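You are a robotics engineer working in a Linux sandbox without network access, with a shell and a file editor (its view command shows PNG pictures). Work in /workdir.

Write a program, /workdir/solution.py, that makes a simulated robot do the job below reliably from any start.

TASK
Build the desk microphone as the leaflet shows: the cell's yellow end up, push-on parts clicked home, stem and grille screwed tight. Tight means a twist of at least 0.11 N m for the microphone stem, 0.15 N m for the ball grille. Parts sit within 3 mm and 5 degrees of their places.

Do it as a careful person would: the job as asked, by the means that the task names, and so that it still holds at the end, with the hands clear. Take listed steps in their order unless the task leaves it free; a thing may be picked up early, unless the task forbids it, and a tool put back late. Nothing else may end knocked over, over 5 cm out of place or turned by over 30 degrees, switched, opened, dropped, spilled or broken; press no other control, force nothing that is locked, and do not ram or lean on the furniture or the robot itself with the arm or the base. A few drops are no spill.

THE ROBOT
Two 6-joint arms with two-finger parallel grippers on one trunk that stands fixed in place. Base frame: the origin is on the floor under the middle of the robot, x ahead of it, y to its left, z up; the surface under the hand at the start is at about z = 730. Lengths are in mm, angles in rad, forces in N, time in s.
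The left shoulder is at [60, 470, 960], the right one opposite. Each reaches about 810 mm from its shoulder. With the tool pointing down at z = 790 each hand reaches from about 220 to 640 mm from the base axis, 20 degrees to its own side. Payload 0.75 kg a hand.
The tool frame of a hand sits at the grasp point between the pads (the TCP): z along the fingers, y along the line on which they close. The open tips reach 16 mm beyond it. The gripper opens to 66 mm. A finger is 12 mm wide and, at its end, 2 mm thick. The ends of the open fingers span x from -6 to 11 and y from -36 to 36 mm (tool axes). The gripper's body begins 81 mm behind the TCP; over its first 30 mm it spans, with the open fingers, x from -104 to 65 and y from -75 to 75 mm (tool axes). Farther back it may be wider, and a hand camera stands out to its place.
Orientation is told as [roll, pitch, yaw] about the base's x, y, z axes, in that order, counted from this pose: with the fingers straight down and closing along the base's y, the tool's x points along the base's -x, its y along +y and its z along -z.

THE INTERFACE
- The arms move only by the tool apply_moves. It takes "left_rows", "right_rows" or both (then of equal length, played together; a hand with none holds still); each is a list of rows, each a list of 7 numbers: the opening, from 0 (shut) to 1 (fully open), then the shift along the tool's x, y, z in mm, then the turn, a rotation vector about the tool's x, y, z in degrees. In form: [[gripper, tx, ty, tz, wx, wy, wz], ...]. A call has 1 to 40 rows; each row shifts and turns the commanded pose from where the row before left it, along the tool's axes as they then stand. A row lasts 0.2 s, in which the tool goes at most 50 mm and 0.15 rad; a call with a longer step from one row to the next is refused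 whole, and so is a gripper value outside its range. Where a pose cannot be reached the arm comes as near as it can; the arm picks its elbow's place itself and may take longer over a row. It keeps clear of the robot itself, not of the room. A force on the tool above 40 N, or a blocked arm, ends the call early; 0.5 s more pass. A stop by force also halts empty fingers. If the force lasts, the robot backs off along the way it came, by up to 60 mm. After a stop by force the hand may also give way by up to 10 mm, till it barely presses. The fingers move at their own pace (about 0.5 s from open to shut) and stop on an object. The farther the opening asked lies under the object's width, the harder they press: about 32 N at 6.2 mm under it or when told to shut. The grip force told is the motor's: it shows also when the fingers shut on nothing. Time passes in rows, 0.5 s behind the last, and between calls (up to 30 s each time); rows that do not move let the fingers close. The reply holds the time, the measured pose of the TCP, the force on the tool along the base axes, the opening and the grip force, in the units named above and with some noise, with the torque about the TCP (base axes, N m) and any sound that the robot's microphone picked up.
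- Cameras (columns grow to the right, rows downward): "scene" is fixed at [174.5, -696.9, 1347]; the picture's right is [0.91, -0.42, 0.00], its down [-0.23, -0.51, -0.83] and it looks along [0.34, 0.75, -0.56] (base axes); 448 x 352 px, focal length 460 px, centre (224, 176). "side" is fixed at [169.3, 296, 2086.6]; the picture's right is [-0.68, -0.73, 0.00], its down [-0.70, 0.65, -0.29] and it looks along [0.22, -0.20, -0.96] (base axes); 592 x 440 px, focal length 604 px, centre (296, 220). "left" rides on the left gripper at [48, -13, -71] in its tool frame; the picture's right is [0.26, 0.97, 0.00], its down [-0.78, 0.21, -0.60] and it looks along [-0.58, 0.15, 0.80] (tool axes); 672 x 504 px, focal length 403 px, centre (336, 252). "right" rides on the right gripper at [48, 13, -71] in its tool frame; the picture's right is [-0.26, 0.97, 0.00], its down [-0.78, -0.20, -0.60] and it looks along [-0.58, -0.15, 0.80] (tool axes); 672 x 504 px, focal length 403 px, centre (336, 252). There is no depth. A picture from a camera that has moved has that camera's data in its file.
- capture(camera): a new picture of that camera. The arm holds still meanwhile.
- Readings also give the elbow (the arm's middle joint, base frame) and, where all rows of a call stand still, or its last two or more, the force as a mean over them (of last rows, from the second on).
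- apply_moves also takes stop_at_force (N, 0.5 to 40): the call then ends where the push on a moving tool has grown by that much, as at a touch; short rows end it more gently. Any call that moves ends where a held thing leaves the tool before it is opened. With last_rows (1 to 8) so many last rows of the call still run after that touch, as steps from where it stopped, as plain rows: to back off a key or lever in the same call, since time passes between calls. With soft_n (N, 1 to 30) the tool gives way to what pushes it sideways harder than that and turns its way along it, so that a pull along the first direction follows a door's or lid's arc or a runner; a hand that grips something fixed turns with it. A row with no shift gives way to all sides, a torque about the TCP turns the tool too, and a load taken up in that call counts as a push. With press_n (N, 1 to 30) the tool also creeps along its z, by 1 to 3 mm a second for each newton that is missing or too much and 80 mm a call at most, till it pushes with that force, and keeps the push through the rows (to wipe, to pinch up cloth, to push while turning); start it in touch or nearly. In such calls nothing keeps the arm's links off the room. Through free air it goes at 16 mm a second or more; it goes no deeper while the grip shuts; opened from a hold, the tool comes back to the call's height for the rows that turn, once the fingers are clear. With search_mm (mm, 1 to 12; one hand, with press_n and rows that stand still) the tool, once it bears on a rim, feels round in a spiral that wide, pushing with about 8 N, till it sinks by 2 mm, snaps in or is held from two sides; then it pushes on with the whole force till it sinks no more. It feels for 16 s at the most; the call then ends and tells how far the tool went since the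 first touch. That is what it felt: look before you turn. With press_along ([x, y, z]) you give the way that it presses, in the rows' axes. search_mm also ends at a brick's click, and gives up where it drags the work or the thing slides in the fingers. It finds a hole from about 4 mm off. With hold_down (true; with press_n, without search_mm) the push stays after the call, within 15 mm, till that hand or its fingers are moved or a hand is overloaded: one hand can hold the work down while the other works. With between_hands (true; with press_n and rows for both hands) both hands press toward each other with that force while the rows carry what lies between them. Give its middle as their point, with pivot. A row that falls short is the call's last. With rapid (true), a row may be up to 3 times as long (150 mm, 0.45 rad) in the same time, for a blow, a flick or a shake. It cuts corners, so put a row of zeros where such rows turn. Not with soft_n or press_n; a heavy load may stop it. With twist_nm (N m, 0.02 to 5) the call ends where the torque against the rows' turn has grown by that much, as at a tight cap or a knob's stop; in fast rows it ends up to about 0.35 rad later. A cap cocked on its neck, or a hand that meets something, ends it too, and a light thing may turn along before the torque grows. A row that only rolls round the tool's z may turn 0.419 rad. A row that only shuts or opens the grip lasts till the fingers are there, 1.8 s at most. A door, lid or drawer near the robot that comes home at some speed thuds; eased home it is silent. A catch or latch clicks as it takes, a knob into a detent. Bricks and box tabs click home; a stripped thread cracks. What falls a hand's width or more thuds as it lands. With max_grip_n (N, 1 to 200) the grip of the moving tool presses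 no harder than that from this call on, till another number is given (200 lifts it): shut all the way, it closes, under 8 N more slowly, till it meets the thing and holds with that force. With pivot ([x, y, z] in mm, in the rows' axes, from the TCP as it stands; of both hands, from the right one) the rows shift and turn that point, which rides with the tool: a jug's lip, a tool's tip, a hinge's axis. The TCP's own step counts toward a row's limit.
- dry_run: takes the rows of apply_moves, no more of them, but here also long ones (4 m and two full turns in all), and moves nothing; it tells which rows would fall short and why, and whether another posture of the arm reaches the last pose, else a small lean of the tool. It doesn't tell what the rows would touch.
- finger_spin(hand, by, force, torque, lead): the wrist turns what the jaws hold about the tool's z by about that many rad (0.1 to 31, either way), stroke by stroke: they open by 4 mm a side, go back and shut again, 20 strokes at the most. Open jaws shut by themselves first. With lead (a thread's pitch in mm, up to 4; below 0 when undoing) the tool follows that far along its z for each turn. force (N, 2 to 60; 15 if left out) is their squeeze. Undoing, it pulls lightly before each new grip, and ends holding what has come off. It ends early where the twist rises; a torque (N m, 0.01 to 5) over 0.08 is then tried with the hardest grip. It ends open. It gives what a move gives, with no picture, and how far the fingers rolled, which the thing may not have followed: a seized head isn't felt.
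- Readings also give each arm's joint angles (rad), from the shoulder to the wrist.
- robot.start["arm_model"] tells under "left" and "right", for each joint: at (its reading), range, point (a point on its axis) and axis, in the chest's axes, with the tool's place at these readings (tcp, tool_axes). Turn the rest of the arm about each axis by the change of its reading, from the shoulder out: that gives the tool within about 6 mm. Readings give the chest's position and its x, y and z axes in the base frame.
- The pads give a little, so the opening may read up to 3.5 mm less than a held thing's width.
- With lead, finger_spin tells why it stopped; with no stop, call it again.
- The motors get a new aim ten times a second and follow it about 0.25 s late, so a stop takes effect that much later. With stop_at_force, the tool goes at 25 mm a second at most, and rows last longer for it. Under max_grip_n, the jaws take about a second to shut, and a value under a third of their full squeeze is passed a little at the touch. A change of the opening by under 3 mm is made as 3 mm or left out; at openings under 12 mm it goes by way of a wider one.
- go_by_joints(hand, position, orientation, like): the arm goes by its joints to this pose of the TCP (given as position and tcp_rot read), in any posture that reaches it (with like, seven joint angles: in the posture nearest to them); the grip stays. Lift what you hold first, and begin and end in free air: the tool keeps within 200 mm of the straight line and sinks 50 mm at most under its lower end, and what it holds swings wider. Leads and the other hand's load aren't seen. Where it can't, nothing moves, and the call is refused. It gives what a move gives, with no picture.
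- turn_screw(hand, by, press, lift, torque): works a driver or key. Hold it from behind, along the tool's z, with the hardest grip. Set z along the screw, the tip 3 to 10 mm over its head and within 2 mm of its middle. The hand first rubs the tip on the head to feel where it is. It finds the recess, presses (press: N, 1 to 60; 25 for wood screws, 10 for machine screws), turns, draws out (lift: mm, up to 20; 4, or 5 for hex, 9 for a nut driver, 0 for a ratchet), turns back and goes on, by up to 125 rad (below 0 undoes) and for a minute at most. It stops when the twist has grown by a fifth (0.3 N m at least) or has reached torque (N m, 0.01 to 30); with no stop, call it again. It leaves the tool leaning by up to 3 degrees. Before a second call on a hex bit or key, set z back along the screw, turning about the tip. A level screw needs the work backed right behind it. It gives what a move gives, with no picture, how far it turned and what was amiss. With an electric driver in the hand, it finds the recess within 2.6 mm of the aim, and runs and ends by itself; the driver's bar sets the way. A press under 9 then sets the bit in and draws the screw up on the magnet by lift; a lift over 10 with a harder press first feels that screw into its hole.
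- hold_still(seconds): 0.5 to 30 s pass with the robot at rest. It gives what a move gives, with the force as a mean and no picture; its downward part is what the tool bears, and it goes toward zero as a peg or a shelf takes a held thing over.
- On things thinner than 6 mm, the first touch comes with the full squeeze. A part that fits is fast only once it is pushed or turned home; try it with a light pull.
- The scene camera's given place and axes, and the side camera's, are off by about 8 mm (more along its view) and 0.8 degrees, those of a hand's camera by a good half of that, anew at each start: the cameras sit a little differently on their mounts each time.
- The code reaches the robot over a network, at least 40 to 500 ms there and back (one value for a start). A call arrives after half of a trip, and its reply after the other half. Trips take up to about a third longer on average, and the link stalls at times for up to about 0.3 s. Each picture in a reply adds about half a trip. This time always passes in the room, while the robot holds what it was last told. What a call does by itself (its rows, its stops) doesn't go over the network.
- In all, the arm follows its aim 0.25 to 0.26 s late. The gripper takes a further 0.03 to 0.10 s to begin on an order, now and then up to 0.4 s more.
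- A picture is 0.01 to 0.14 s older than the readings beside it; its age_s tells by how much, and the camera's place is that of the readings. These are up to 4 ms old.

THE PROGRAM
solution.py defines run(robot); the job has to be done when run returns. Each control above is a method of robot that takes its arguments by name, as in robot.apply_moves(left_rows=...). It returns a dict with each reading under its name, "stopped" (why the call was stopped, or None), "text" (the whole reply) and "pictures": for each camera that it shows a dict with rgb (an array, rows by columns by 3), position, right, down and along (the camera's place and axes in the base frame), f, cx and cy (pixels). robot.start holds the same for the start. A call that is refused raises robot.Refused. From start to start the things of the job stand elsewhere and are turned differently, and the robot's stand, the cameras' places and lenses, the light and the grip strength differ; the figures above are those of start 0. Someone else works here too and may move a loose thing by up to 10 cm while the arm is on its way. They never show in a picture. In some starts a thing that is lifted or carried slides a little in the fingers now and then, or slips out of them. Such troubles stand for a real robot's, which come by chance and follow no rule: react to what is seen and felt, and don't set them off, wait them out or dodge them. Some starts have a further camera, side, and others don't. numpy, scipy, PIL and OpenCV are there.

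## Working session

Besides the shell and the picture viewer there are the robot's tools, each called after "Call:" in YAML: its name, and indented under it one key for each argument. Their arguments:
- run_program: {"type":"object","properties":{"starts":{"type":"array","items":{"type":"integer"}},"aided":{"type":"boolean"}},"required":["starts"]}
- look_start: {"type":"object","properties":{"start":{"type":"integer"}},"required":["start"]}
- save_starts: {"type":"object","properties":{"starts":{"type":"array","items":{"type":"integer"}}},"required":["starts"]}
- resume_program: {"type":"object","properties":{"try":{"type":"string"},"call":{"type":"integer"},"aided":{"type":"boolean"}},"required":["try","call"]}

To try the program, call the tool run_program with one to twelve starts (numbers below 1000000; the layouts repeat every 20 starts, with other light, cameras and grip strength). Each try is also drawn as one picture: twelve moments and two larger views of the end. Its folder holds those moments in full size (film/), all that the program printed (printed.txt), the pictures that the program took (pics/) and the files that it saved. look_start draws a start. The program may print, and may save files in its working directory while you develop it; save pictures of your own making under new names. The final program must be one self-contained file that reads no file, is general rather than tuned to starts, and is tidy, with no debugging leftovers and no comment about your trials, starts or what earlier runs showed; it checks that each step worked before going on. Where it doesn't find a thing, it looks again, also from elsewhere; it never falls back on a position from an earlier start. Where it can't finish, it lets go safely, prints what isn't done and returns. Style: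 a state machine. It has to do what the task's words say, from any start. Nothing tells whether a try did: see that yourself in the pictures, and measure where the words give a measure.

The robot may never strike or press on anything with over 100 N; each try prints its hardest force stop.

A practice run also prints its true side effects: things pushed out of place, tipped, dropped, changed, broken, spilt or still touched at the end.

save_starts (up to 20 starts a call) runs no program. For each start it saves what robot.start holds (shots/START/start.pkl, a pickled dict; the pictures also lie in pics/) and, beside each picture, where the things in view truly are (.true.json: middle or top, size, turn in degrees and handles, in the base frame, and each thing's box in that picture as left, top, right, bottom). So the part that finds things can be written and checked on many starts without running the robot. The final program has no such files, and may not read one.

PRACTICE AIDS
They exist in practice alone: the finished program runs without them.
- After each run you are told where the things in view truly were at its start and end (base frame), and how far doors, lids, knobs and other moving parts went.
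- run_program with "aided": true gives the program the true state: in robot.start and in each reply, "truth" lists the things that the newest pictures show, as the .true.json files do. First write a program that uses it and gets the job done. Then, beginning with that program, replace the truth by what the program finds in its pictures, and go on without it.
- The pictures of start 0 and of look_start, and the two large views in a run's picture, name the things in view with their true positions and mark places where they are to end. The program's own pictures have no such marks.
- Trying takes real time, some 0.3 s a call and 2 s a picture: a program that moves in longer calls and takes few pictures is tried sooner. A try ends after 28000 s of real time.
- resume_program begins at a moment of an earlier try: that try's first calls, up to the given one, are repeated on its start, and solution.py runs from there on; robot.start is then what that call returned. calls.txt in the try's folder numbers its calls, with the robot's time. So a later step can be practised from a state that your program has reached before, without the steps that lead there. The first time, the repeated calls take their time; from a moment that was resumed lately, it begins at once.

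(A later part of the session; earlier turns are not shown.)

```bash
cd /workdir && cat src/c_view.py src/d_calib.py src/e_shapes.py src/f_things.py
```

```text
# ---------------------------------------------------------------- pictures

MAT_COLOUR, FAINT_EDGE = vec(98, 121, 141), 0.25
MATERIALS = {           # ranges of redness, blueness and brightness (see View.tones)
    "mat": ((-0.22, -0.16), (0.11, 0.17), (4.2, 5.4)),
    "wood": ((0.13, 0.22), (-0.35, -0.19), (4.5, 5.6)),
    "green": ((-1.4, -0.45), (-0.8, -0.25), (3.0, 5.6)),
    "blue": ((-0.5, -0.15), (0.25, 0.55), (3.0, 5.3)),
    "orange": ((0.28, 0.9), (-1.2, -0.25), (3.3, 5.5)),
    "yellow": ((0.0, 0.3), (-1.7, -0.47), (3.8, 5.6)),
    "brass": ((0.0, 0.4), (-1.4, -0.45), (3.4, 4.8)),
    "dark": ((-0.17, 0.12), (-0.25, 0.15), (2.0, 4.05)),
    "slate": ((-0.05, 0.05), (-0.02, 0.09), (4.0, 4.75)),
    "white": ((-0.05, 0.06), (-0.05, 0.05), (4.8, 6.0)),
    "steel": ((-0.09, 0.1), (-0.14, 0.07), (4.2, 6.0)),
    "mesh": ((-0.04, 0.07), (-0.04, 0.07), (3.9, 5.4)),
}
TONE_RANGES, TONE_SLACK = np.float32(list(MATERIALS.values())), np.float32([0.035, 0.04, 0.15])
MAT, WOOD = 0, 1


def finger_corners(width, depth):
    """Corners of the +y finger's cross-section this far behind its end (tool axes)."""
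    return np.array([[x, width / 2 + y, FINGER_END - depth]
                     for x in (8.06 + 0.206 * depth, -1.75 - 0.349 * depth)
                     for y in (0.096 * depth, 2.07 + 0.429 * depth)])


def sample(image, uv, border=cv2.BORDER_REPLICATE):
    """The image's values at pixel positions of any array shape."""
    flat = np.clip(uv, -1e4, 1e4).astype(np.float32).reshape(-1, 2)
    padded = np.vstack([flat, np.zeros((-len(flat) % 1024 or 1024, 2), np.float32)]).reshape(-1, 1024, 2)
    values = cv2.remap(image, padded, None, cv2.INTER_LINEAR, borderMode=border)
    return values.reshape(-1, *image.shape[2:])[:len(flat)].reshape(*uv.shape[:-1], *image.shape[2:])


class View:
    """A hand camera's picture and the arm posture that it was taken in."""

    def __init__(self, picture, chain, q, width, gain):
        self.rgb = np.ascontiguousarray(picture["rgb"], np.uint8)
        self.focal, self.centre = picture["f"], vec(picture["cx"], picture["cy"]) - 0.5
        self.q, self.width, self.gain, self.fields = q, width, gain, {}
        self.place(chain)

    def place(self, chain):
        """Sets the camera's pose by these kinematics and masks the hand's own fingers."""
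        self.side, self.eye, self.tool = chain.side, chain.eye(self.q), chain.tool(self.q)
        self.unhidden = np.ones(self.rgb.shape[:2], np.float32)
        root = vec(29, self.width / 2 + 30, -46)
        corners = np.vstack([finger_corners(self.width, 0), finger_corners(self.width, 68), root])
        for mirror in (1, -1):
            self.cover(corners * (1, mirror, 1))

    def cover(self, points):
        """Masks the hull of these points (tool axes)."""
        outline = cv2.convexHull(self.project(self.tool.p + points @ self.tool.R.T).round().astype(np.int32))
        self.unhidden = cv2.polylines(cv2.fillConvexPoly(self.unhidden.copy(), outline, 0), [outline], True, 0, 7)

    def from_tool(self):
        """This view with the tool's axes in place of the base's."""
        view = copy.copy(self)
        view.eye, view.tool = relative(self.tool, self.eye), Pose(np.zeros(3), np.eye(3))
        return view

    def project(self, points):
        local = (points - self.eye.p) @ self.eye.R
        return local[..., :2] / np.maximum(local[..., 2:], 1.0) * self.focal + self.centre

    def rays(self, uv):
        local = (uv - self.centre) / self.focal
        return unit(np.concatenate([local, np.ones_like(local[..., :1])], -1)) @ self.eye.R.T

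    def on_level(self, uv, z):
        """Where the rays through these pixels meet a level plane."""
        rays = self.rays(uv)
        return self.eye.p + rays * (z - self.eye.p[2]) / np.minimum(rays[..., 2:], -0.05)

    def shows(self, uv):
        return sample(self.unhidden, uv, cv2.BORDER_CONSTANT) > 0.99

    def edge_field(self, blur):
        """Each pixel's edge direction (as a doubled angle), scaled to 1 on the ridge of an edge."""
        if blur not in self.fields:
            smooth = cv2.GaussianBlur(np.sqrt(self.rgb + np.float32(20)), (0, 0), blur)
            gx, gy = (cv2.Sobel(smooth, -1, d, 1 - d, ksize=1) * blur for d in (1, 0))
            xx, yy, xy = (gx * gx).sum(-1), (gy * gy).sum(-1), (gx * gy).sum(-1)
            ridge = cv2.dilate(xx + yy, np.ones((int(4 * blur) | 1,) * 2)) + FAINT_EDGE ** 2
            self.fields[blur] = np.dstack([(xx - yy) / ridge, 2 * xy / ridge])
        return self.fields[blur]

    def tones(self):
        """Each pixel's redness, blueness and brightness, on log scales."""
        r, g, b = np.log(cv2.GaussianBlur(self.rgb * self.gain, (0, 0), 0.8) + 12).transpose(2, 0, 1)
        return np.dstack([r - g, b - g, (r + g + b) / 3]).astype(np.float32)

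    def likeness(self, uv, materials):
        """How well the picture's colours at these pixels suit these materials (0 to 1)."""
        tones, ranges = sample(self.tones, uv), TONE_RANGES[materials]
        beyond = (tones - np.clip(tones, ranges[..., 0], ranges[..., 1])) / TONE_SLACK
        return np.exp(-0.5 * np.einsum("...c,...c->...", beyond, beyond))


def white_balance(views):
    """The gain that gives the mat in one camera's pictures its known colour."""
    pixels = np.vstack([view.rgb[::6, ::6][view.unhidden[::6, ::6] > 0] for view in views]).astype(float)
    r, g, b = pixels.T
    bluish = (b > 1.2 * r) & (b < 1.9 * r) & (g > 50)
    if bluish.sum() < 1000:
        raise Trouble("the mat was not seen")
    return MAT_COLOUR / np.median(pixels[bluish], 0)


# ------------------------------------------------------------- calibration
# The leaflet is flat and rich in detail.  Marks matched between pictures of it,
# from varied postures of both arms, give the errors of joints and mounts.

LEAFLET_LEAN, LEAFLET_SIZE, LEAFLET_FOOT_Z = np.radians(30), (420.0, 297.0), 746.0
LEAFLET_AXES = rot_y(LEAFLET_LEAN) @ np.array([-EY, UP, -EX]).T      # across, up the sheet, facing
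ERROR_SPREAD = np.repeat([0.006, 0.04, 6, 0.07, 4, 0.008], [2, 1, 3, 5, 3, 3])


def sheet_points(foot_x, coordinates):
    return vec(foot_x, 0, LEAFLET_FOOT_Z) + coordinates @ LEAFLET_AXES[:, :2].T


def flatten(view, foot_x):
    """The view as seen square on to the leaflet's plane: grey image, mask and source pixels."""
    grid = np.stack(np.meshgrid(np.arange(-400, 400, 0.8), np.arange(-50, 360, 0.8)), -1)
    uv = view.project(sheet_points(foot_x, grid))
    grey = sample(cv2.cvtColor(view.rgb, cv2.COLOR_RGB2GRAY), uv)
    mask = cv2.erode(view.shows(uv).astype(np.uint8), np.ones((13, 13)))
    white = np.percentile(grey[mask > 0], 90) if mask.any() else 255
    return np.clip(grey * (230.0 / max(white, 20)), 0, 255).astype(np.uint8), mask, uv.astype(np.float32)


def match_marks(views, foot_x, tolerance):
    """Rows [view a, view b, pixel in a, pixel in b] of marks that lie on one plane."""
    sift, matcher, marks, rows = cv2.SIFT_create(700), cv2.BFMatcher(), [], []
    for view in views:
        grey, mask, uv = flatten(view, foot_x)
        keys, descriptors = sift.detectAndCompute(grey, mask)
        places = np.array([k.pt for k in keys]).reshape(-1, 2) - 0.25
        marks.append((places, descriptors, sample(uv, places)))
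    for a, b in itertools.combinations(range(len(views)), 2):
        if min(len(marks[a][0]), len(marks[b][0])) < 20:
            continue
        pairs = np.array([(m.queryIdx, m.trainIdx) for m, n in matcher.knnMatch(marks[a][1], marks[b][1], k=2)
                          if m.distance < 0.75 * n.distance]).reshape(-1, 2)
        if len(pairs) < 15:
            continue
        _, agree = cv2.findHomography(marks[a][0][pairs[:, 0]], marks[b][0][pairs[:, 1]], cv2.RANSAC, tolerance)
        if agree is not None and agree.sum() >= 15:
            pairs = pairs[agree.ravel() > 0]
            pairs = pairs[::len(pairs) // 60 + 1]
            rows += [[a, b, *marks[a][2][i], *marks[b][2][j]] for i, j in pairs]
    return np.array(rows).reshape(-1, 6)


def calibrate(views):
    """Returns both arms' chains and the middle of the leaflet's foot."""
    def chains(x):
        return {"left": Chain("left", x[:17] * ERROR_SPREAD), "right": Chain("right", x[17:34] * ERROR_SPREAD)}

    def trace(x):
        """Each mark's place on the leaflet by its first view, and its error in the second."""
        arms = chains(x)
        places, axes = map(np.array, zip(*[arms[view.side].eye(view.q) for view in views]))
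        rays = np.einsum("nij,nj->ni", axes[first], directions)
        height = (places[first] - sheet_points(x[34], np.zeros(2))) @ LEAFLET_AXES[:, 2]
        points = places[first] - rays * (height / (rays @ LEAFLET_AXES[:, 2]))[:, None]
        local = np.einsum("nij,ni->nj", axes[second], points - places[second])
        return points, local[:, :2] / local[:, 2:] * focal - (marks[:, 4:] - centre)

    def misfit(x):
        return trace(x)[1]

    x, focal, centre = np.r_[np.zeros(34), 570], views[0].focal, views[0].centre
    for tolerance, scales in ((2.0, (50, 5, 1)), (1.5, (0.5,))):
        marks = match_marks(views, x[34], tolerance)
        if len(marks) < 300:
            raise Trouble("the leaflet was not seen well enough to calibrate the arms")
        first, second = marks[:, :2].T.astype(int)
        directions = np.c_[(marks[:, 2:4] - centre) / focal, np.ones(len(marks))]
        for scale in scales:
            for _ in range(3):
                weight = 0.5 / np.sqrt(1 + (norm(misfit(x)) / scale) ** 2)[:, None] / scale
                x = least_squares(lambda x: np.r_[(misfit(x) * weight).ravel(), x[:34]], x,
                                  method="lm", max_nfev=3 * len(x)).x
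        for view in views:
            view.place(chains(x)[view.side])
    if np.median(norm(misfit(x))) > 1.0:
        raise Trouble("the calibration does not fit the pictures")
    return chains(x), vec(x[34], np.percentile(trace(x)[0][norm(misfit(x)) < 1, 1], [0.5, 99.5]).mean())


# ------------------------------------------------------------------ shapes

class Shape:
    """A solid of revolution about z.

    The outline runs from the bottom's middle outward, up and in again.  Each
    (radius, height, material) names the material of the strip that ends there.
    """
    GRAIN, MARGIN = 0.25, 2.0

    def __init__(self, *outline):
        self.outline = np.array([point[:2] for point in outline], float)
        self.materials = np.array([list(MATERIALS).index(point[2]) for point in outline[1:]])
        self.normals = unit(np.diff(self.outline, axis=0)[:, ::-1] * (1, -1))
        self.radius, self.height = self.outline.max(0)
        self.section = np.zeros(self.cell(self.outline.max(0) + self.MARGIN)[::-1], np.uint8)
        cv2.fillPoly(self.section, [self.cell(self.outline)], 1)
        self.section = cv2.erode(self.section, np.ones((5, 5)))

    def cell(self, rz):
        return np.round((rz + (0, self.MARGIN)) / self.GRAIN).astype(np.int32)

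    def width(self, height):
        return 2 * self.GRAIN * (np.flatnonzero(self.section[self.cell(vec(0, height))[1]]).max() + 2)

    def hides(self, points, eye):
        """Whether the solid lies between each point and the eye (all in the shape's axes)."""
        rays, middle = unit(eye - points), UP * self.height / 2
        along = np.sum((middle - points) * rays, -1)
        half = norm(vec(self.radius, self.height / 2)) ** 2 - norm(middle - points) ** 2 + along ** 2
        near = np.flatnonzero(half > 0)
        ends = np.maximum(along[near, None] + np.sqrt(half[near, None]) * (-1, 1), 0)
        steps = ends[:, :1] + np.diff(ends) * np.linspace(0, 1, 40) ** 2
        probes = points[near, None] + rays[near, None] * steps[..., None]
        cells = self.cell(np.stack([norm(probes[..., :2]), probes[..., 2]], -1))
        cells = np.clip(cells, 0, np.array(self.section.shape[::-1]) - 1)
        hidden = np.zeros(len(points), bool)
        hidden[near] = self.section[cells[..., 1], cells[..., 0]].any(1)
        return hidden

    @functools.cache
    def skin(self, count):
        """Points spread evenly over the surface, with their normals and materials."""
        lengths = norm(np.diff(self.outline, axis=0))
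        areas = np.pi * lengths * (self.outline[1:, 0] + self.outline[:-1, 0])
        where = np.interp((np.arange(count) + 0.5) / count, np.r_[0, np.cumsum(areas) / areas.sum()],
                          np.arange(len(self.outline)))
        strip, angle = where.astype(int), np.arange(count) * 2.39996
        rz = self.outline[strip] + np.diff(self.outline, axis=0)[strip] * (where - strip)[:, None]
        return revolve(rz, angle), revolve(self.normals[strip], angle), self.materials[strip]

    def edges(self, eye, spacing):
        """Points on, and directions of, the creases and outlines that face an eye."""
        def facing(strip, rz, angle):
            return np.sum(revolve(self.normals[strip], angle) * (eye - revolve(rz, angle)), -1) > 0

        points, directions = [], []
        for i, (a, b) in enumerate(zip(self.outline, self.outline[1:])):
            j = (i + 1) % len(self.normals)
            angle = np.arange(0, 2 * np.pi, spacing / max(b[0], 0.1)) if b[0] else np.zeros(0)
            sharp = self.normals[i] @ self.normals[j] < 0.75 or self.materials[i] != self.materials[j]
            angle = angle[facing(i, b, angle) * 1 + facing(j, b, angle) == 1 if not sharp
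                          else facing(i, b, angle) | facing(j, b, angle)]
            points.append(revolve(b, angle))
            directions.append(revolve(vec(1, 0), angle + np.pi / 2))
            out, up = self.normals[i]
            cosine = (a[0] - up * (eye[2] - a[1]) / out) / max(norm(eye[:2]), 1e-6) if out > 0 else 2
            if abs(cosine) < 1:
                count = int(norm(b - a) / spacing + 0.7)
                rz = a + (b - a) * (np.arange(count)[:, None] + 0.5) / max(count, 1)
                for angle in bearing(eye) + np.arccos(cosine) * vec(1, -1):
                    points.append(revolve(rz, np.full(count, angle)))
                    directions.append(revolve(unit(b - a), np.full(count, angle)))
        return np.vstack(points), np.vstack(directions)


def revolve(rz, angle):
    r, z = rz[..., 0], rz[..., 1]
    return np.stack([r * np.cos(angle), r * np.sin(angle), z + 0 * angle], -1)


def ball(radius, middle, degrees, material):
    return [(radius * np.cos(a), middle + radius * np.sin(a), material) for a in np.radians(degrees)]


SHAPES = {
    "cap": Shape((0, 0), (4.2, 0, "dark"), (11, 0, "green"), (11, 13.1, "green"), (9.4, 16, "green"),
                 (0, 16, "green")),
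    "knob": Shape((0, 0), (10.9, 0, "dark"), (10.3, 13.5, "dark"), (9.3, 16.5, "dark"), (8.5, 17, "dark"),
                  (0, 17, "white")),
    "stem": Shape((0, 0), (10.5, 0, "steel"), (10.5, 60, "steel"), (7.5, 60, "steel"), (7.5, 70.5, "steel"),
                  (6.2, 72, "steel"), (0, 72, "steel")),
    "barrel": Shape((0, 0), (7.7, 0, "dark"), (13.7, 0, "blue"), (15, 10, "blue"), (16, 60, "blue"),
                    (12.4, 60, "blue"), (12.4, 79, "steel"), (11, 80, "steel"), (9.4, 80, "steel"),
                    (9.4, 86.1, "steel"), (8.7, 87, "steel"), (7.4, 87, "steel"), (0, 87, "dark")),
    "cell": Shape((0, 0), (7, 0, "steel"), (7, 36, "dark"), (7, 48.5, "yellow"), (0, 48.5, "yellow")),
    "ring": Shape((13, 0), (17.4, 0, "orange"), (17.4, 10, "orange"), (13, 10, "orange"), (13, 0, "orange")),
    "capsule": Shape((0, 0), (11.95, 0, "brass"), (11.95, 23.9, "brass"), (10.5, 27, "brass"),
                     (9.7, 27, "brass"), (8.9, 28.9, "dark"), (0, 28.9, "slate")),
    "grille": Shape((0, 0), (17, 0, "steel"), (17, 13.4, "steel"), *ball(24, 31.7, (-33, -18, -4), "mesh"),
                    (24.7, 30, "steel"), (24.7, 33.3, "steel"), *ball(24, 31.7, range(6, 91, 14), "mesh")),
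    "base": Shape((0, 0), (70, 0, "dark"), (70, 13, "dark"), (67, 19, "slate"), (59.5, 24, "slate"),
                  (0, 24, "slate")),
    "stud": Shape((0, 0), (4.8, 0, "steel"), (4.8, 10, "steel"), (3.9, 11, "steel"), (3.9, 12, "white"),
                  (0, 12, "white")),
    "talk post": Shape((0, 0), (4, 0, "steel"), (4, 7, "steel"), (3, 8, "white"), (0, 8, "white")),
    "gain post": Shape((0, 1), (3, 1, "steel"), (3, 10, "steel"), (2, 11, "white"), (0, 11, "white")),
}


# ------------------------------------------------------------------ things

POSTS = {"stud": vec(22, 0, 24), "talk post": vec(-24, -28, 24), "gain post": vec(-24, 28, 24)}


class Thing:
    """A part at a pose: the middle of its bottom, and its axes with z toward its top."""

    def __init__(self, name, pose):
        self.name, self.shape, self.pose = name, SHAPES[name], pose

    def point(self, height):
        return self.pose.p + self.pose.R[:, 2] * height

    @property
    def middle(self):
        return self.point(self.shape.height / 2)

    @property
    def pieces(self):
        p, R = self.pose
        posts = POSTS.items() if self.name == "base" else ()
        return [self] + [Thing(name, Pose(p + R @ place, R)) for name, place in posts]

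    def move(self, pivot, motion):
        """Shifts by motion[:3] and turns by motion[3:] about the pivot."""
        R = turn(motion[3:])
        self.pose = Pose(pivot + motion[:3] + R @ (self.pose.p - pivot), R @ self.pose.R)


def pieces_of(things):
    return [piece for thing in things for piece in thing.pieces]


def in_sight(points, view, things):
    """Which points the view shows, with these things and the fingers in the way."""
    seen = view.shows(view.project(points))
    for piece in pieces_of(things):
        p, R = piece.pose
        seen[seen] = ~piece.shape.hides((points[seen] - p) @ R, (view.eye.p - p) @ R)
    return seen


def edges_in_sight(things, view, others):
    """Points on the things' visible edges, and the edges' normals in the picture (doubled angle)."""
    points, directions = [], []
    for piece in pieces_of(things):
        p, R = piece.pose
        spacing = norm(view.eye.p - piece.middle) / view.focal * np.clip(piece.shape.radius / 3, 2, 8)
        local = piece.shape.edges((view.eye.p - p) @ R, spacing)
        points.append(p + local[0] @ R.T)
        directions.append(local[1] @ R.T)
    points, directions = np.vstack(points), np.vstack(directions)
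    seen = in_sight(points, view, [*things, *others])
    du, dv = unit(view.project(points[seen] + directions[seen]) - view.project(points[seen])).T
    return points[seen], np.c_[dv * dv - du * du, -2 * du * dv]


def skin_of(things, count):
    """About `count` points on each piece: places, normals, materials, and weights that favour small patches."""
    skins = []
    for piece in pieces_of(things):
        points, normals, materials = piece.shape.skin(count if piece in things else count // 5)
        p, R = piece.pose
        skins.append((p + points @ R.T, normals @ R.T, materials, np.bincount(materials)[materials] ** -0.5))
    return [np.concatenate(column) for column in zip(*skins)]


def skin_in_sight(things, view, others):
    points, normals, materials, weights = skin_of(things, 200)
    weights = weights * np.sum(normals * unit(view.eye.p - points), -1)
    seen = weights > 0
    seen[seen] = in_sight(points[seen], view, [*things, *others])
    return points[seen], materials[seen], weights[seen]


Match = namedtuple("Match", "edges colour count")       # shares of edges and colours met, edge points seen


def align(things, views, freedom, others=(), blurs=(4, 2, 1)):
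    """Moves the things as one till their edges and colours meet those in the pictures.

    freedom: rows of likely motions, each a shift and a turn about the first thing's middle.
    """
    def local(points):
        return (points - pivot - (best @ freedom)[:3]) @ turn((best @ freedom)[3:])

    random, pivot, starts = np.random.default_rng(0), things[0].middle, [thing.pose for thing in things]
    best, spread = np.zeros(len(freedom)), np.eye(len(freedom))
    for blur in blurs:
        sights = [(view, *edges_in_sight(things, view, others), *skin_in_sight(things, view, others)) for view in views]
        sights = [(view, local(rim), normals, local(skin), materials, weights)
                  for view, rim, normals, skin, materials, weights in sights if len(rim) and len(skin)]
        count, weight = sum(len(sight[1]) for sight in sights), sum(sight[5].sum() for sight in sights)
        if count < 15:
            return Match(0.0, 0.0, count)
        for _ in range(5):
            trials = np.vstack([best, random.multivariate_normal(best, spread, 50 * len(best))])
            motions = trials @ freedom
            turns = Rotation.from_rotvec(motions[:, 3:]).as_matrix().transpose(0, 2, 1)
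            shifts, edges, colour = (pivot + motions[:, :3])[:, None], 0, 0
            for view, rim, normals, skin, materials, weights in sights:
                field = sample(view.edge_field(blur), view.project(rim @ turns + shifts))
                edges = edges + np.einsum("tnc,nc->t", field, normals) / count
                colour = colour + view.likeness(view.project(skin @ turns + shifts), materials) @ weights / weight
            merit = min(0.5 * count, 100) * (edges + 0.7 * colour) - 0.5 * norm(trials) ** 2
            order = np.argsort(-merit)[:8 * len(best)]
            best, match = trials[order[0]], Match(edges[order[0]], colour[order[0]], count)
            spread = (trials[order] - best).T @ (trials[order] - best) / len(order)
        spread = spread * 4 + np.eye(len(best)) * 0.002
        for thing, start in zip(things, starts):
            thing.pose = start
            thing.move(pivot, best @ freedom)
    return match
```

```bash
cd /workdir && cat src/g_search.py src/h_space.py src/i_plan.py
```

```text
# ------------------------------------------------------------------ search

TRUNK_FRONT, TRUNK_LEVELS = 175.0, (780.0, 800.0, 820.0, 842.0)
LEAST_MERIT = {"base": 0.25, "cap": 0.22, "knob": 0.25, "stem": 0.12, "barrel": 0.13,
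               "cell": 0.22, "ring": 0.22, "capsule": 0.17, "grille": 0.12}
GRID_STEP = 4.0
GRID = np.stack(np.meshgrid(np.arange(160, 720, GRID_STEP), np.arange(-600, 600, GRID_STEP), indexing="ij"), -1)


def grid_cell(points):
    cells = np.round((points[..., :2] - GRID[0, 0]) / GRID_STEP).astype(int)
    return tuple(np.moveaxis(np.clip(cells, 0, np.array(GRID.shape[:2]) - 1), -1, 0))


def lifted(places, z):
    return np.concatenate([places[..., :2], np.broadcast_to(z, places.shape[:-1])[..., None]], -1)


def seen_as(materials, views, points):
    """For each view: whether it shows these points in the colour of one of the materials."""
    pixels = [view.project(points) for view in views]
    return np.array([view.shows(uv) & (np.max([view.likeness(uv, m) for m in materials], 0) > 0.5)
                     for view, uv in zip(views, pixels)])


class Board:
    """What stays put: the mat's outline, the wooden fittings on it, the leaflet and the robot's trunk."""

    def __init__(self, views, leaflet):
        self.leaflet = leaflet
        bare = cv2.morphologyEx(seen_as([MAT], views, lifted(GRID, BOARD_Z)).any(0).astype(np.uint8),
                                cv2.MORPH_OPEN, np.ones((2, 2)), anchor=(0, 0))
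        _, labels, areas, _ = cv2.connectedComponentsWithStats(cv2.dilate(bare, np.ones((5, 5))))
        mat = (bare > 0) & (labels == 1 + np.argmax(areas[1:, cv2.CC_STAT_AREA]))
        inside = cv2.fillConvexPoly(bare * 0, cv2.convexHull(cv2.findNonZero(mat.astype(np.uint8))), 1)
        self.inset = GRID_STEP * (cv2.distanceTransform(inside, cv2.DIST_L2, 5)
                                  - cv2.distanceTransform(1 - inside, cv2.DIST_L2, 5))
        places = GRID[(self.inset > 12) & ~mat & ~self.behind_leaflet(GRID, 15)]
        columns = lifted(places[:, None] + np.zeros((8, 1)), BOARD_Z + 4.0 * np.arange(8))
        solid = np.cumprod(~seen_as([MAT], views, columns).any(0), 1) > 0
        wooden = seen_as([WOOD], views, columns[:, 1]).sum(0) > seen_as(range(2, 12), views, columns[:, 1]).sum(0)
        self.fittings = columns[wooden][solid[wooden]]
        sheet = np.stack(np.meshgrid(np.arange(-225, 226, 15) - leaflet[1], np.arange(0, 301, 15)), -1).reshape(-1, 2)
        trunk = list(itertools.product([TRUNK_FRONT], range(-600, 601, 15), TRUNK_LEVELS))
        self.points = np.vstack([self.fittings, sheet_points(leaflet[0], sheet), trunk])

    def behind_leaflet(self, points, margin):
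        offset = points[..., :2] - self.leaflet
        return (offset[..., 0] > -margin) & (np.abs(offset[..., 1]) < LEAFLET_SIZE[0] / 2 + margin)

    def level(self, points):
        return np.where(self.inset[grid_cell(points)] > -2 * GRID_STEP, BOARD_Z, TABLE_Z)


def attitudes(name):
    """The ways a part can rest: its axes, and the height of its middle over the ground."""
    shape, lying = SHAPES[name], np.radians(76 if name == "grille" else 90)
    tilts = {"base": [0], "ring": [0], "cap": [0, lying, np.pi], "knob": [0, lying, np.pi],
             "capsule": [0, lying, np.pi]}.get(name, [0, lying])
    for tilt in tilts:
        lift = np.max((shape.outline - (0, shape.height / 2)) @ (np.sin(tilt), -np.cos(tilt)))
        for yaw in np.radians(range(0, 360, 15)) if tilt == lying else [0]:
            yield rot_z(yaw) @ rot_y(tilt), lift


def resting_freedom(thing, shift, rise):
    """The likely errors in the pose of a thing that rests on something level."""
    freedom, axis = np.diag(vec(shift, shift, rise, 0, 0, shift / 30)), thing.pose.R[:, 2]
    if abs(axis[2]) < 0.5:
        freedom[3, 3:] = np.cross(UP, axis) * (0.1 if thing.name == "grille" else 0.01)
        return freedom[[0, 1, 2, 3, 5]]
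    return freedom[[0, 1, 2, 5] if thing.name == "base" else [0, 1, 2]]


def merit(match):
    return match.edges * match.colour * match.count / (match.count + 30)


def candidates(name, views, grounds):
    """The poses, at these points of the ground, in which the part's colours stand out best."""
    shape, found = SHAPES[name], []
    points, normals, materials = shape.skin(70)
    weights = np.bincount(materials)[materials] ** -0.5
    for R, lift in attitudes(name):
        middles, sums = grounds + UP * lift, np.zeros((2, 2, len(grounds)))
        for view in views:
            near = np.flatnonzero((np.abs(view.project(middles) - view.centre) < view.centre + 40).all(-1))
            facing = unit(view.eye.p - middles[near]) @ R @ normals.T
            for tally, push, weight in zip(sums, (0, 6), (facing, 0.35 - np.abs(facing))):
                place, point = np.nonzero(weight > 0)
                uv = view.project(middles[near[place]] + ((points + normals * push - UP * shape.height / 2) @ R.T)[point])
                weight = weight[place, point] * weights[point] * view.shows(uv)
                tally += [np.bincount(near[place], w, len(grounds))
                          for w in (weight * view.likeness(uv, materials[point]), weight)]
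        inside, around = sums[:, 0] / (sums[:, 1] + vec(0.05, 0.002)[:, None] * weights.sum())
        score = inside - 0.7 * around + 0.1 * (R[2, 2] > 0.9)
        found += [(score[i], middles[i], R) for i in np.argsort(-score)[:60] if score[i] > 0.2]
    chosen = []
    for _, middle, R in sorted(found, key=lambda entry: -entry[0]):
        if all(norm(middle - other.middle) > shape.radius or R[:, 2] @ other.pose.R[:, 2] < 0.8 for other in chosen):
            chosen.append(Thing(name, Pose(middle - R[:, 2] * shape.height / 2, R)))
            yield chosen[-1]


def turn_to_match(things, views, pivot):
    """Turns the base, with what is fitted on it, about a point till its colours are met best."""
    def colour(yaw):
        for thing, start in zip(things, starts):
            thing.pose = start
            thing.move(pivot, vec(0, 0, 0, 0, 0, yaw))
        skins = [(view, *skin_in_sight(things, view, [])) for view in views]
        return sum(view.likeness(view.project(points), materials) @ weights
                   for view, points, materials, weights in skins) / (sum(skin[3].sum() for skin in skins) + 1e-6)

    starts = [thing.pose for thing in things]
    colour(max(np.radians(range(0, 360, 5)), key=colour))


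def likely_grounds(name, views, board, others):
    """The points of the mat, the table or the base over which the part's colours show."""
    grounds = lifted(GRID, board.level(GRID))
    shape, front = SHAPES[name], GRID[board.inset > 0, 0].min()
    for other in others:
        gap = norm((grounds - other.middle)[..., :2]) - other.shape.radius
        if other.name == "base":
            grounds[gap < -5, 2] = other.point(other.shape.height)[2]
        else:
            grounds[gap < 0, 2] = 0
    own = seen_as(set(shape.materials), views, grounds + UP * min(shape.radius, shape.height) * 0.8).sum(0)
    shown = np.sum([view.shows(view.project(grounds)) for view in views], 0)
    likely = cv2.dilate((3 * own > shown).astype(np.uint8), np.ones((9, 9) if name == "ring" else (3, 3))) > 0
    likely &= ~board.behind_leaflet(GRID, 0) & (board.inset > -130) & (GRID[..., 0] > front - 25)
    return grounds[likely & (grounds[..., 2] > 0)]


def search(name, views, board, others, guess=None, reach=np.inf):
    """Looks for a resting part, within reach of where it is guessed to be; None if nothing matches."""
    def rate(thing, shift, blurs):
        if name == "base":
            turn_to_match([thing], views, thing.middle)
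        match = align([thing], views, resting_freedom(thing, shift, 2), others, blurs)
        return merit(match) * (1 + 0.15 * thing.pose.R[2, 2])

    grounds = likely_grounds(name, views, board, others)
    if guess:
        grounds = grounds[norm((grounds - guess.middle)[:, :2]) < reach]
    things = list(itertools.islice(candidates(name, views, grounds), 2 if name == "base" else 6))
    things += [Thing(name, guess.pose)] if guess else []
    things = sorted(things, key=lambda thing: -rate(thing, 3, (3, 1.5)))[:2]
    if things and abs(things[0].pose.R[2, 2]) < 0.5:
        things.append(Thing(name, things[0].pose))
        things[-1].move(things[-1].middle, vec(0, 0, 0, 0, 0, np.pi))
    rating, best = max(((rate(thing, 1.5, (2, 1)), thing) for thing in things),
                       key=lambda entry: entry[0], default=(0, None))
    return best if rating > LEAST_MERIT[name] else None


# -------------------------------------------------------------- free space

FOREARM_RADIUS = 45.0
PARK = (250, 420, 1020, 0, 0, -15)


def left_or_mirrored(arm, x, y, z, roll, pitch, yaw):
    """The joints for a TCP pose given for the left arm, which the right one mirrors."""
    mirror = -arm.chain.sign
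    return arm.chain.joints(vec(x, mirror * y, z), tool_axes(mirror * roll, pitch, mirror * yaw))


def segment_distance(points, a, b):
    share = np.sum((points - a) * (b - a), -1) / (norm(b - a) ** 2 + 1e-9)
    return norm(points - a - np.clip(share, 0, 1)[..., None] * (b - a))


def hand_corners(opening):
    """The corners of convex solids that enclose the fingers, the camera, the gripper's two parts and the wrist."""
    fingers = np.vstack([finger_corners(opening, depth) * (1, side, 1) for depth in (0, 97) for side in (1, -1)])
    boxes = (((28, 68), (-34, 34), (-95, -57)), ((-36, 32), (-76, 76), (-125, -81)),
             ((-104, -30), (-38, 38), (-145, -92)), ((-45, 45), (-45, 45), (-240, -125)))
    return [fingers, *(np.array(list(itertools.product(*box)), float) for box in boxes)]


def prism_corners(thing):
    ends = [revolve(vec(thing.shape.radius * 1.05, z), np.arange(8) * np.pi / 4) for z in (0, thing.shape.height)]
    return thing.pose.p + np.vstack(ends) @ thing.pose.R.T


def arm_points(arm, rolls=(0,)):
    """Points on an arm's hand, at these further rolls of the wrist, and on its forearm."""
    (p, R), joints, _ = arm.chain.links(arm.q)
    hand = np.vstack([np.linspace(a, b, 4) for corners in hand_corners(arm.width)
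                      for a, b in itertools.combinations(corners[ConvexHull(corners).vertices], 2)])
    forearm = np.linspace(joints[2], joints[3], 10)[:, None] + FOREARM_RADIUS * np.vstack([np.eye(3), -np.eye(3)])
    return np.vstack([*(p + hand @ (R @ rot_z(roll)).T for roll in rolls), *forearm])


def descent(point, R, height=40):
    """The poses at both ends of a way straight down onto a point."""
    return [Pose(point, R), Pose(point + UP * height, R)]


def strain(q):
    """How badly a posture lends itself to fine steering."""
    if not within_limits(q, 0.2) or q[2] < 0.7 or q[4] < 0.3:
        return np.inf
    return 6 * max(0, 1.2 - q[2]) ** 2 + 4 * max(0, 0.8 - q[4]) ** 2 + 0.15 * q[3] ** 2 + 0.03 * q[5] ** 2


class Space:
    """The room that an arm has among some points, at an opening of its fingers and with what they hold."""

    def __init__(self, chain, points, opening, held=None):
        self.chain, self.points = chain, points
        self.corners = hand_corners(opening) + ([prism_corners(held)] if held else [])
        self.planes = [np.unique(ConvexHull(corners).equations.round(5), axis=0) for corners in self.corners]

    def clearance(self, q, skim=0.0):
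        """The least gap; the fingers and what they hold may be nearer to the mat by `skim`."""
        (p, R), joints, _ = self.chain.links(q)
        local = (self.points - p) @ R
        local = local[norm(local + 70 * UP) < 240]
        gaps = [np.min(np.max(local @ planes[:, :3].T + planes[:, 3], 1), initial=99) for planes in self.planes]
        heights = [p[2] + np.min(corners @ R[2]) - BOARD_Z + allowance
                   for corners, allowance in zip(self.corners, (skim, 0, 0, 0, 0, skim))]
        return min(*gaps, *heights, segment_distance(self.points, joints[2], joints[3]).min() - FOREARM_RADIUS)

    def posture(self, poses, tip, yaws=range(0, 360, 15)):
        """The least cost of putting the tip at all these poses, turned by one yaw, and the first one's axes."""
        options = []
        for yaw in map(rot_z, np.radians(yaws)):
            postures = [self.chain.joints(p - yaw @ R @ tip, yaw @ R) for p, R in poses]
            options.append((max(map(strain, postures)), yaw @ poses[0].R, postures))
        best = (np.inf, poses[0].R)
        for cost, axes, postures in sorted(options, key=lambda option: option[0]):
            if cost >= best[0]:
                break
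            gap = min(self.clearance(q, 35) for q in postures)
            cost += 3 * max(0, 1 - gap / 25) ** 2 if gap > 3 else np.inf
            best = min(best, (cost, axes), key=lambda option: option[0])
        return best

    def raised(self, q, height):
        """The posture with the same tool axes higher up, drawn toward the shoulder if need be."""
        p, R = self.chain.tool(q)
        for pull in range(0, 200, 20):
            higher = self.chain.joints(p + UP * height + pull * unit(at_height(self.chain.shoulder - p, 0)), R)
            if within_limits(higher, 0.05) and higher[2] > min(q[2], 0.7) - 0.05 and norm(higher - q) < 1.5:
                return higher
        return q

    def route(self, start, end, park):
        """Joint stops of the shortest way, of a few raised ones, that keeps its distance."""
        def shortfall(stops):
            worst = 0.0
            for a, b in zip([start, *stops], stops):
                for q in np.linspace(a, b, int(np.abs(b - a) @ vec(22, 22, 16, 9, 9, 5)) + 2)[1:]:
                    p = self.chain.tool(q).p
                    wanted = min(30, *(gap + norm(p - place) / 4 for gap, place in ends)) - 5
                    worst = max(worst, wanted - self.clearance(q))
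                    if worst > least:
                        return worst
            return worst

        ends = [(self.clearance(q), self.chain.tool(q).p) for q in (start, end)]
        least, best = 12.0, None
        for via in ([], [park]):
            for up, down in sorted(itertools.product((0, 50, 110, 180), repeat=2), key=sum):
                stops = [self.raised(start, up)] * (up > 0) + via + [self.raised(end, down)] * (down > 0) + [end]
                lack = shortfall(stops)
                if lack <= 0:
                    return stops
                if lack < least:
                    least, best = lack, stops
        if best is None:
            raise Trouble(f"the {self.chain.side} arm has no clear way")
        return best


# ---------------------------------------------------------------- planning

# The parts in the leaflet's order.  Levels are those of a part's bottom over its carrier's: where
# it meets the carrier, where it rests once it is led in, and where it is home.  Grips are heights
# on the part, for taking it standing and lying; the finger ends go past them by `bite`.  `slant`
# is the most, in degrees, that the hand may lean while it fits the part.
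Part = namedtuple("Part", "carrier place meets rests home grips bite slant fixing")
PARTS = {
    "cap": Part("base", POSTS["talk post"][:2], 32.0, 26.0, 25.0, (9, 9), 5, 52, "click"),
    "knob": Part("base", POSTS["gain post"][:2], 35.3, 26.8, 25.5, (9, 9), 5, 52, "click"),
    "stem": Part("base", POSTS["stud"][:2], 36.0, 29.0, 24.0, (51, 52), 6, 6, "screw"),
    "barrel": Part("stem", (0, 0), 72.0, 65.0, 60.0, (69, 53), 5, 6, "click"),
    "cell": Part("barrel", (0, 0), 87.0, 58.0, 44.0, (37, 38), 4, 52, "drop"),
    "ring": Part("barrel", (0, 0), 94.0, 60.0, 60.0, (7, 7), 3.5, 37, "drop"),
    "capsule": Part("barrel", (0, 0), 94.0, 81.5, 81.0, (16, 15), 5, 52, "click"),
    "grille": Part("barrel", (0, 0), 109.5, 74.2, 70.0, (31.7, 31.7), 7, 52, "screw"),
}
BASE_RADIUS, FINGER_ROOM = SHAPES["base"].radius, 16.0
LEANS = (0, -15, -25, -35, 20)           # degrees of pitch; below 0 the camera's side is the lower one

Grasp = namedtuple("Grasp", "cost arm point R tip opening")
Place = namedtuple("Place", "cost kind point R")         # where the grip goes: "seat", "stand" or "lay"
NOWHERE = Place(np.inf, None, None, None)


def cheapest(options, default=None):
    return min((option for option in options if option.cost < np.inf), key=lambda o: o.cost, default=default)


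def slant(held):
    """How far, in degrees, the hand leans when the thing in it is upright."""
    return np.degrees(np.arccos(np.clip(-held.pose.R[2, 2], -1, 1)))


def righting(held, direction=UP):
    """Tool axes, of yaw zero, that point the held thing's top in a direction."""
    return swing(DOWNWARD @ held.pose.R[:, 2], direction) @ DOWNWARD


class World:
    """Where things are, and what follows from that for grasps, places and ways."""

    def __init__(self, arms, board):
        self.arms, self.board = arms, board
        self.things, self.fitted, self.berth, self.builder = {}, ["base"], None, None

    @property
    def assembly(self):
        return [self.things[name] for name in self.fitted]

    @property
    def stud(self):
        return self.things["base"].pieces[1].pose.p

    def besides(self, *names):
        return [thing for name, thing in self.things.items() if name not in names]

    def partner(self, arm):
        return self.arms[1 - self.arms.index(arm)]

    def seat(self, name, level):
        """The pose of a part that is at this level over its place."""
        part = PARTS[name]
        return placed(self.things[part.carrier].pose, Pose(vec(*part.place, level), np.eye(3)))

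    def mount(self, name):
        self.things[name] = Thing(name, self.seat(name, PARTS[name].home))
        self.fitted = self.fitted + [name] * (name not in self.fitted)

    def unmount(self, name):
        del self.things[name]
        self.fitted = self.fitted[:-1]

    def straighten(self):
        """Puts all fitted parts exactly at their places on the base."""
        for name in self.fitted[1:]:
            self.mount(name)

    def shift_assembly(self, shift):
        for thing in self.assembly:
            thing.pose = Pose(thing.pose.p + at_height(shift, 0), thing.pose.R)

    def foreseen(self, name):
        """The world as it will be when this part's turn has come."""
        world = copy.copy(self)
        world.things = {key: Thing(key, thing.pose) for key, thing in self.things.items()}
        world.shift_assembly(self.berth - self.stud)
        for earlier in itertools.takewhile(lambda other: other != name, PARTS):
            if earlier not in world.fitted:
                world.mount(earlier)
        return world

    def points(self, *without, axis=None):
        """Points on all obstacles, leaving out the named things and what lies about an upright axis."""
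        clouds = [skin_of([thing], 400 if thing.name == "base" else 100)[0] for thing in self.besides(*without)]
        points = np.vstack([self.board.points, *clouds])
        return points if axis is None else points[norm((points - axis)[:, :2]) > 30]

    def space(self, arm, **leaving_out):
        points = np.vstack([self.points(**leaving_out), arm_points(self.partner(arm))])
        return Space(arm.chain, points, arm.width, arm.held)

    def reach(self, points, tip, opening, arms, leans=LEANS, without=()):
        """The best way for an empty hand to put its tip at all these points, with the same axes."""
        obstacles, options = self.points(*without, axis=points[0]), []
        for arm, lean in itertools.product(arms, leans):
            poses = [pose for point in points for pose in descent(point, tool_axes(pitch=lean), 25)]
            cost, R = Space(arm.chain, obstacles, opening).posture(poses, tip)
            radial = abs(unit(points[-1] - points[0]) @ unit(at_height(points[0] - arm.chain.shoulder, 0)))
            options.append(Grasp(cost + 0.4 * (lean / 35) ** 2 - radial, arm, points[0], R, tip, opening))
        if cheapest(options) is None:
            raise Trouble("the work is out of the hand's reach")
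        return cheapest(options)

    def grasps(self, thing):
        """The ways to take a thing: for each arm and lean, the best yaw."""
        part, axis, points = PARTS[thing.name], thing.pose.R[:, 2], self.points(thing.name)
        lying = abs(axis[2]) < 0.5
        point = thing.point(part.grips[int(lying)])
        room = point[2] - prism_corners(thing)[:, 2].min()
        leans = (19, 28, 40, -40, 0) if lying else LEANS if axis[2] > 0 else (40, -40)
        for arm, lean, spare in itertools.product(self.arms, leans, (FINGER_ROOM, 9)):
            opening = min(2 * thing.shape.radius + spare, FULL_OPENING)
            space, angle = Space(arm.chain, points, opening), np.radians(lean)
            bite = min(part.bite, (room - 1.5 - 5 * abs(np.sin(angle))) / np.cos(angle))
            tip = vec(0.5 if part.fixing == "screw" and not lying else 3, 0, FINGER_END - bite)
            for yaws in ([[np.degrees(bearing(axis * end))] for end in (1, -1)] if lying else [range(0, 360, 15)]):
                cost, R = space.posture(descent(point, tool_axes(pitch=lean)), tip, yaws)
                yield Grasp(cost + 0.4 * (lean / 35) ** 2 + 0.1 * (FINGER_ROOM - spare), arm, point, R, tip, opening)

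    def plan(self, thing, kinds=("seat", "stand", "lay")):
        """The grasp that gets a thing furthest along, with the whole cost; None if there is none."""
        best, sequels = None, {}
        for grasp in sorted(self.grasps(thing), key=lambda grasp: grasp.cost):
            limit = best.cost if best else np.inf
            if grasp.cost >= limit:
                break
            held = Thing(thing.name, relative(Pose(grasp.point - grasp.R @ grasp.tip, grasp.R), thing.pose))
            place = self.destination(grasp.arm, held, grasp.tip, kinds, limit - grasp.cost, sequels)
            best = cheapest([grasp._replace(cost=grasp.cost + place.cost), *filter(None, [best])])
        return best

    def destination(self, arm, held, tip, kinds, limit=np.inf, sequels=None):
        """The best place for a thing held at `tip`: its seat, or a spot to take it from anew."""
        name, part, shape = held.name, PARTS[held.name], held.shape
        grip, opening = (tip - held.pose.p) @ held.pose.R[:, 2], min(2 * shape.radius + FINGER_ROOM, FULL_OPENING)
        best, sequels = NOWHERE, {} if sequels is None else sequels
        if "seat" in kinds and slant(held) < part.slant:
            point = self.seat(name, part.rests + grip).p
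            space = Space(arm.chain, self.points(name, axis=point), opening)
            cost, R = space.posture(descent(point, righting(held), part.meets - part.rests + 10), tip)
            best = Place(cost, "seat", point, R)
        axis = DOWNWARD @ held.pose.R[:, 2]
        level = vec(np.copysign(0.97, axis[0]), 0, np.clip(axis[2], -0.26, 0.26) * (axis[2] < -0.7))
        for kind, penalty, direction, height in (("stand", 3, UP, grip), ("lay", 12, unit(level), shape.radius + 2)):
            if kind not in kinds or axis @ direction < 0.3 or min(best.cost, limit) < penalty:
                continue
            space = Space(arm.chain, self.points(name), opening)
            for nuisance, spot in self.spots(arm, held):
                if penalty + nuisance >= min(best.cost, limit):
                    break
                poses = descent(spot + UP * height, righting(held, direction))
                if kind == "lay":
                    poses.append(Pose(poses[1].p, tool_axes(pitch=35, yaw=np.degrees(bearing(direction)))))
                cost, R = space.posture(poses, tip)
                cost += penalty + nuisance
                if kind == "stand" and cost < min(best.cost, limit):
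                    if tuple(spot) not in sequels:
                        sequels[tuple(spot)] = self.foreseen(name).plan(Thing(name, Pose(spot, np.eye(3))), ["seat"])
                    cost += sequels[tuple(spot)].cost if sequels[tuple(spot)] else np.inf
                best = cheapest([best, Place(cost, kind, spot + UP * height, R)], NOWHERE)
        return best

    def spots(self, arm, thing):
        """Free places on the mat, well apart, with the nuisance of using each, least first."""
        places, base = GRID[::3, ::3][self.board.inset[::3, ::3] > 35], self.things["base"].pose.p[:2]
        gap = cKDTree(self.points(thing.name)[:, :2]).query(places)[0] - thing.shape.radius
        lane = segment_distance(places, base, base + (self.berth - self.stud)[:2]) - thing.shape.radius
        own, builder = (norm(places - one.chain.shoulder[:2]) for one in (arm, self.builder))
        fitter = builder if PARTS[thing.name].slant < 10 else np.minimum(own, builder)
        apart = norm(places - self.berth[:2])
        nuisance = (np.maximum(0, 80 - gap) / 40) ** 2 + np.abs(apart - 170) / 150 \
            + np.maximum(0, own - 520) / 150 + np.maximum(0, fitter - 480) / 50
        usable, chosen = (gap > 25) & (lane > BASE_RADIUS + 28) & (apart > 115), []
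        for i in sorted(np.flatnonzero(usable), key=lambda i: nuisance[i]):
            if len(chosen) < 24 and all(norm(places[i] - spot[:2]) > 45 for _, spot in chosen):
                chosen.append((nuisance[i], at_height(places[i], BOARD_Z)))
        return chosen

    def in_lane(self, points, shifts):
        """For each shift of the base, whether it would come near any of these points."""
        base, points = self.things["base"].pose.p[:2], points[:, None, :2]
        near = segment_distance(points, base, base + shifts[:, :2]) < BASE_RADIUS + 20
        return (near & (np.sum((points - base) * shifts[:, :2], -1) > 0)).any(0)

    def choose_berth(self):
        """Where the stud is to be, so that the builder's hand can stand upright over it and the other can help."""
        self.builder = min(self.arms, key=lambda arm: sum(norm(self.things[name].middle - arm.chain.shoulder)
                                                          for name in ("stem", "barrel")))
        centres = GRID[::2, ::2][(self.board.inset[::2, ::2] >= BASE_RADIUS) & (GRID[::2, ::2, 0] > TRUNK_FRONT + 85)]
        shifts = np.vstack([np.zeros(2), centres - self.things["base"].pose.p[:2]])
        studs = self.stud[:2] + shifts
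        near, far = (norm(studs - arm.chain.shoulder[:2]) for arm in (self.builder, self.partner(self.builder)))
        shifts, studs, near, far = (values[(near < 525) & (far < 660)] for values in (shifts, studs, near, far))
        cost = np.maximum(0, near - 495) / 25 + np.maximum(0, far - 540) / 60 + norm(shifts) / 300
        cost += np.where(self.in_lane(self.board.fittings, shifts), np.inf, 0.5 * (norm(shifts) > 0))
        for thing in self.besides(*self.fitted):
            cost += 1.5 * self.in_lane(skin_of([thing], 60)[0], shifts)
            cost += np.clip((130 - norm(studs - thing.middle[:2])) / 60, 0, 0.5)
        if not np.isfinite(cost).any():
            raise Trouble("there is no place for the base within reach of both hands")
        self.berth = at_height(studs[np.argmin(cost)], self.stud[2])

    def blocker(self):
        """A loose part that is in the base's way, or could not be taken once the base is at its berth."""
        for thing in sorted(self.besides(*self.fitted), key=lambda thing: list(PARTS).index(thing.name)):
            crowded = norm((thing.middle - self.berth)[:2]) < 160
            if (self.in_lane(skin_of([thing], 60)[0], (self.berth - self.stud)[None])[0]
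                    or crowded and self.foreseen(thing.name).plan(thing) is None):
                return thing.name
        return None
```

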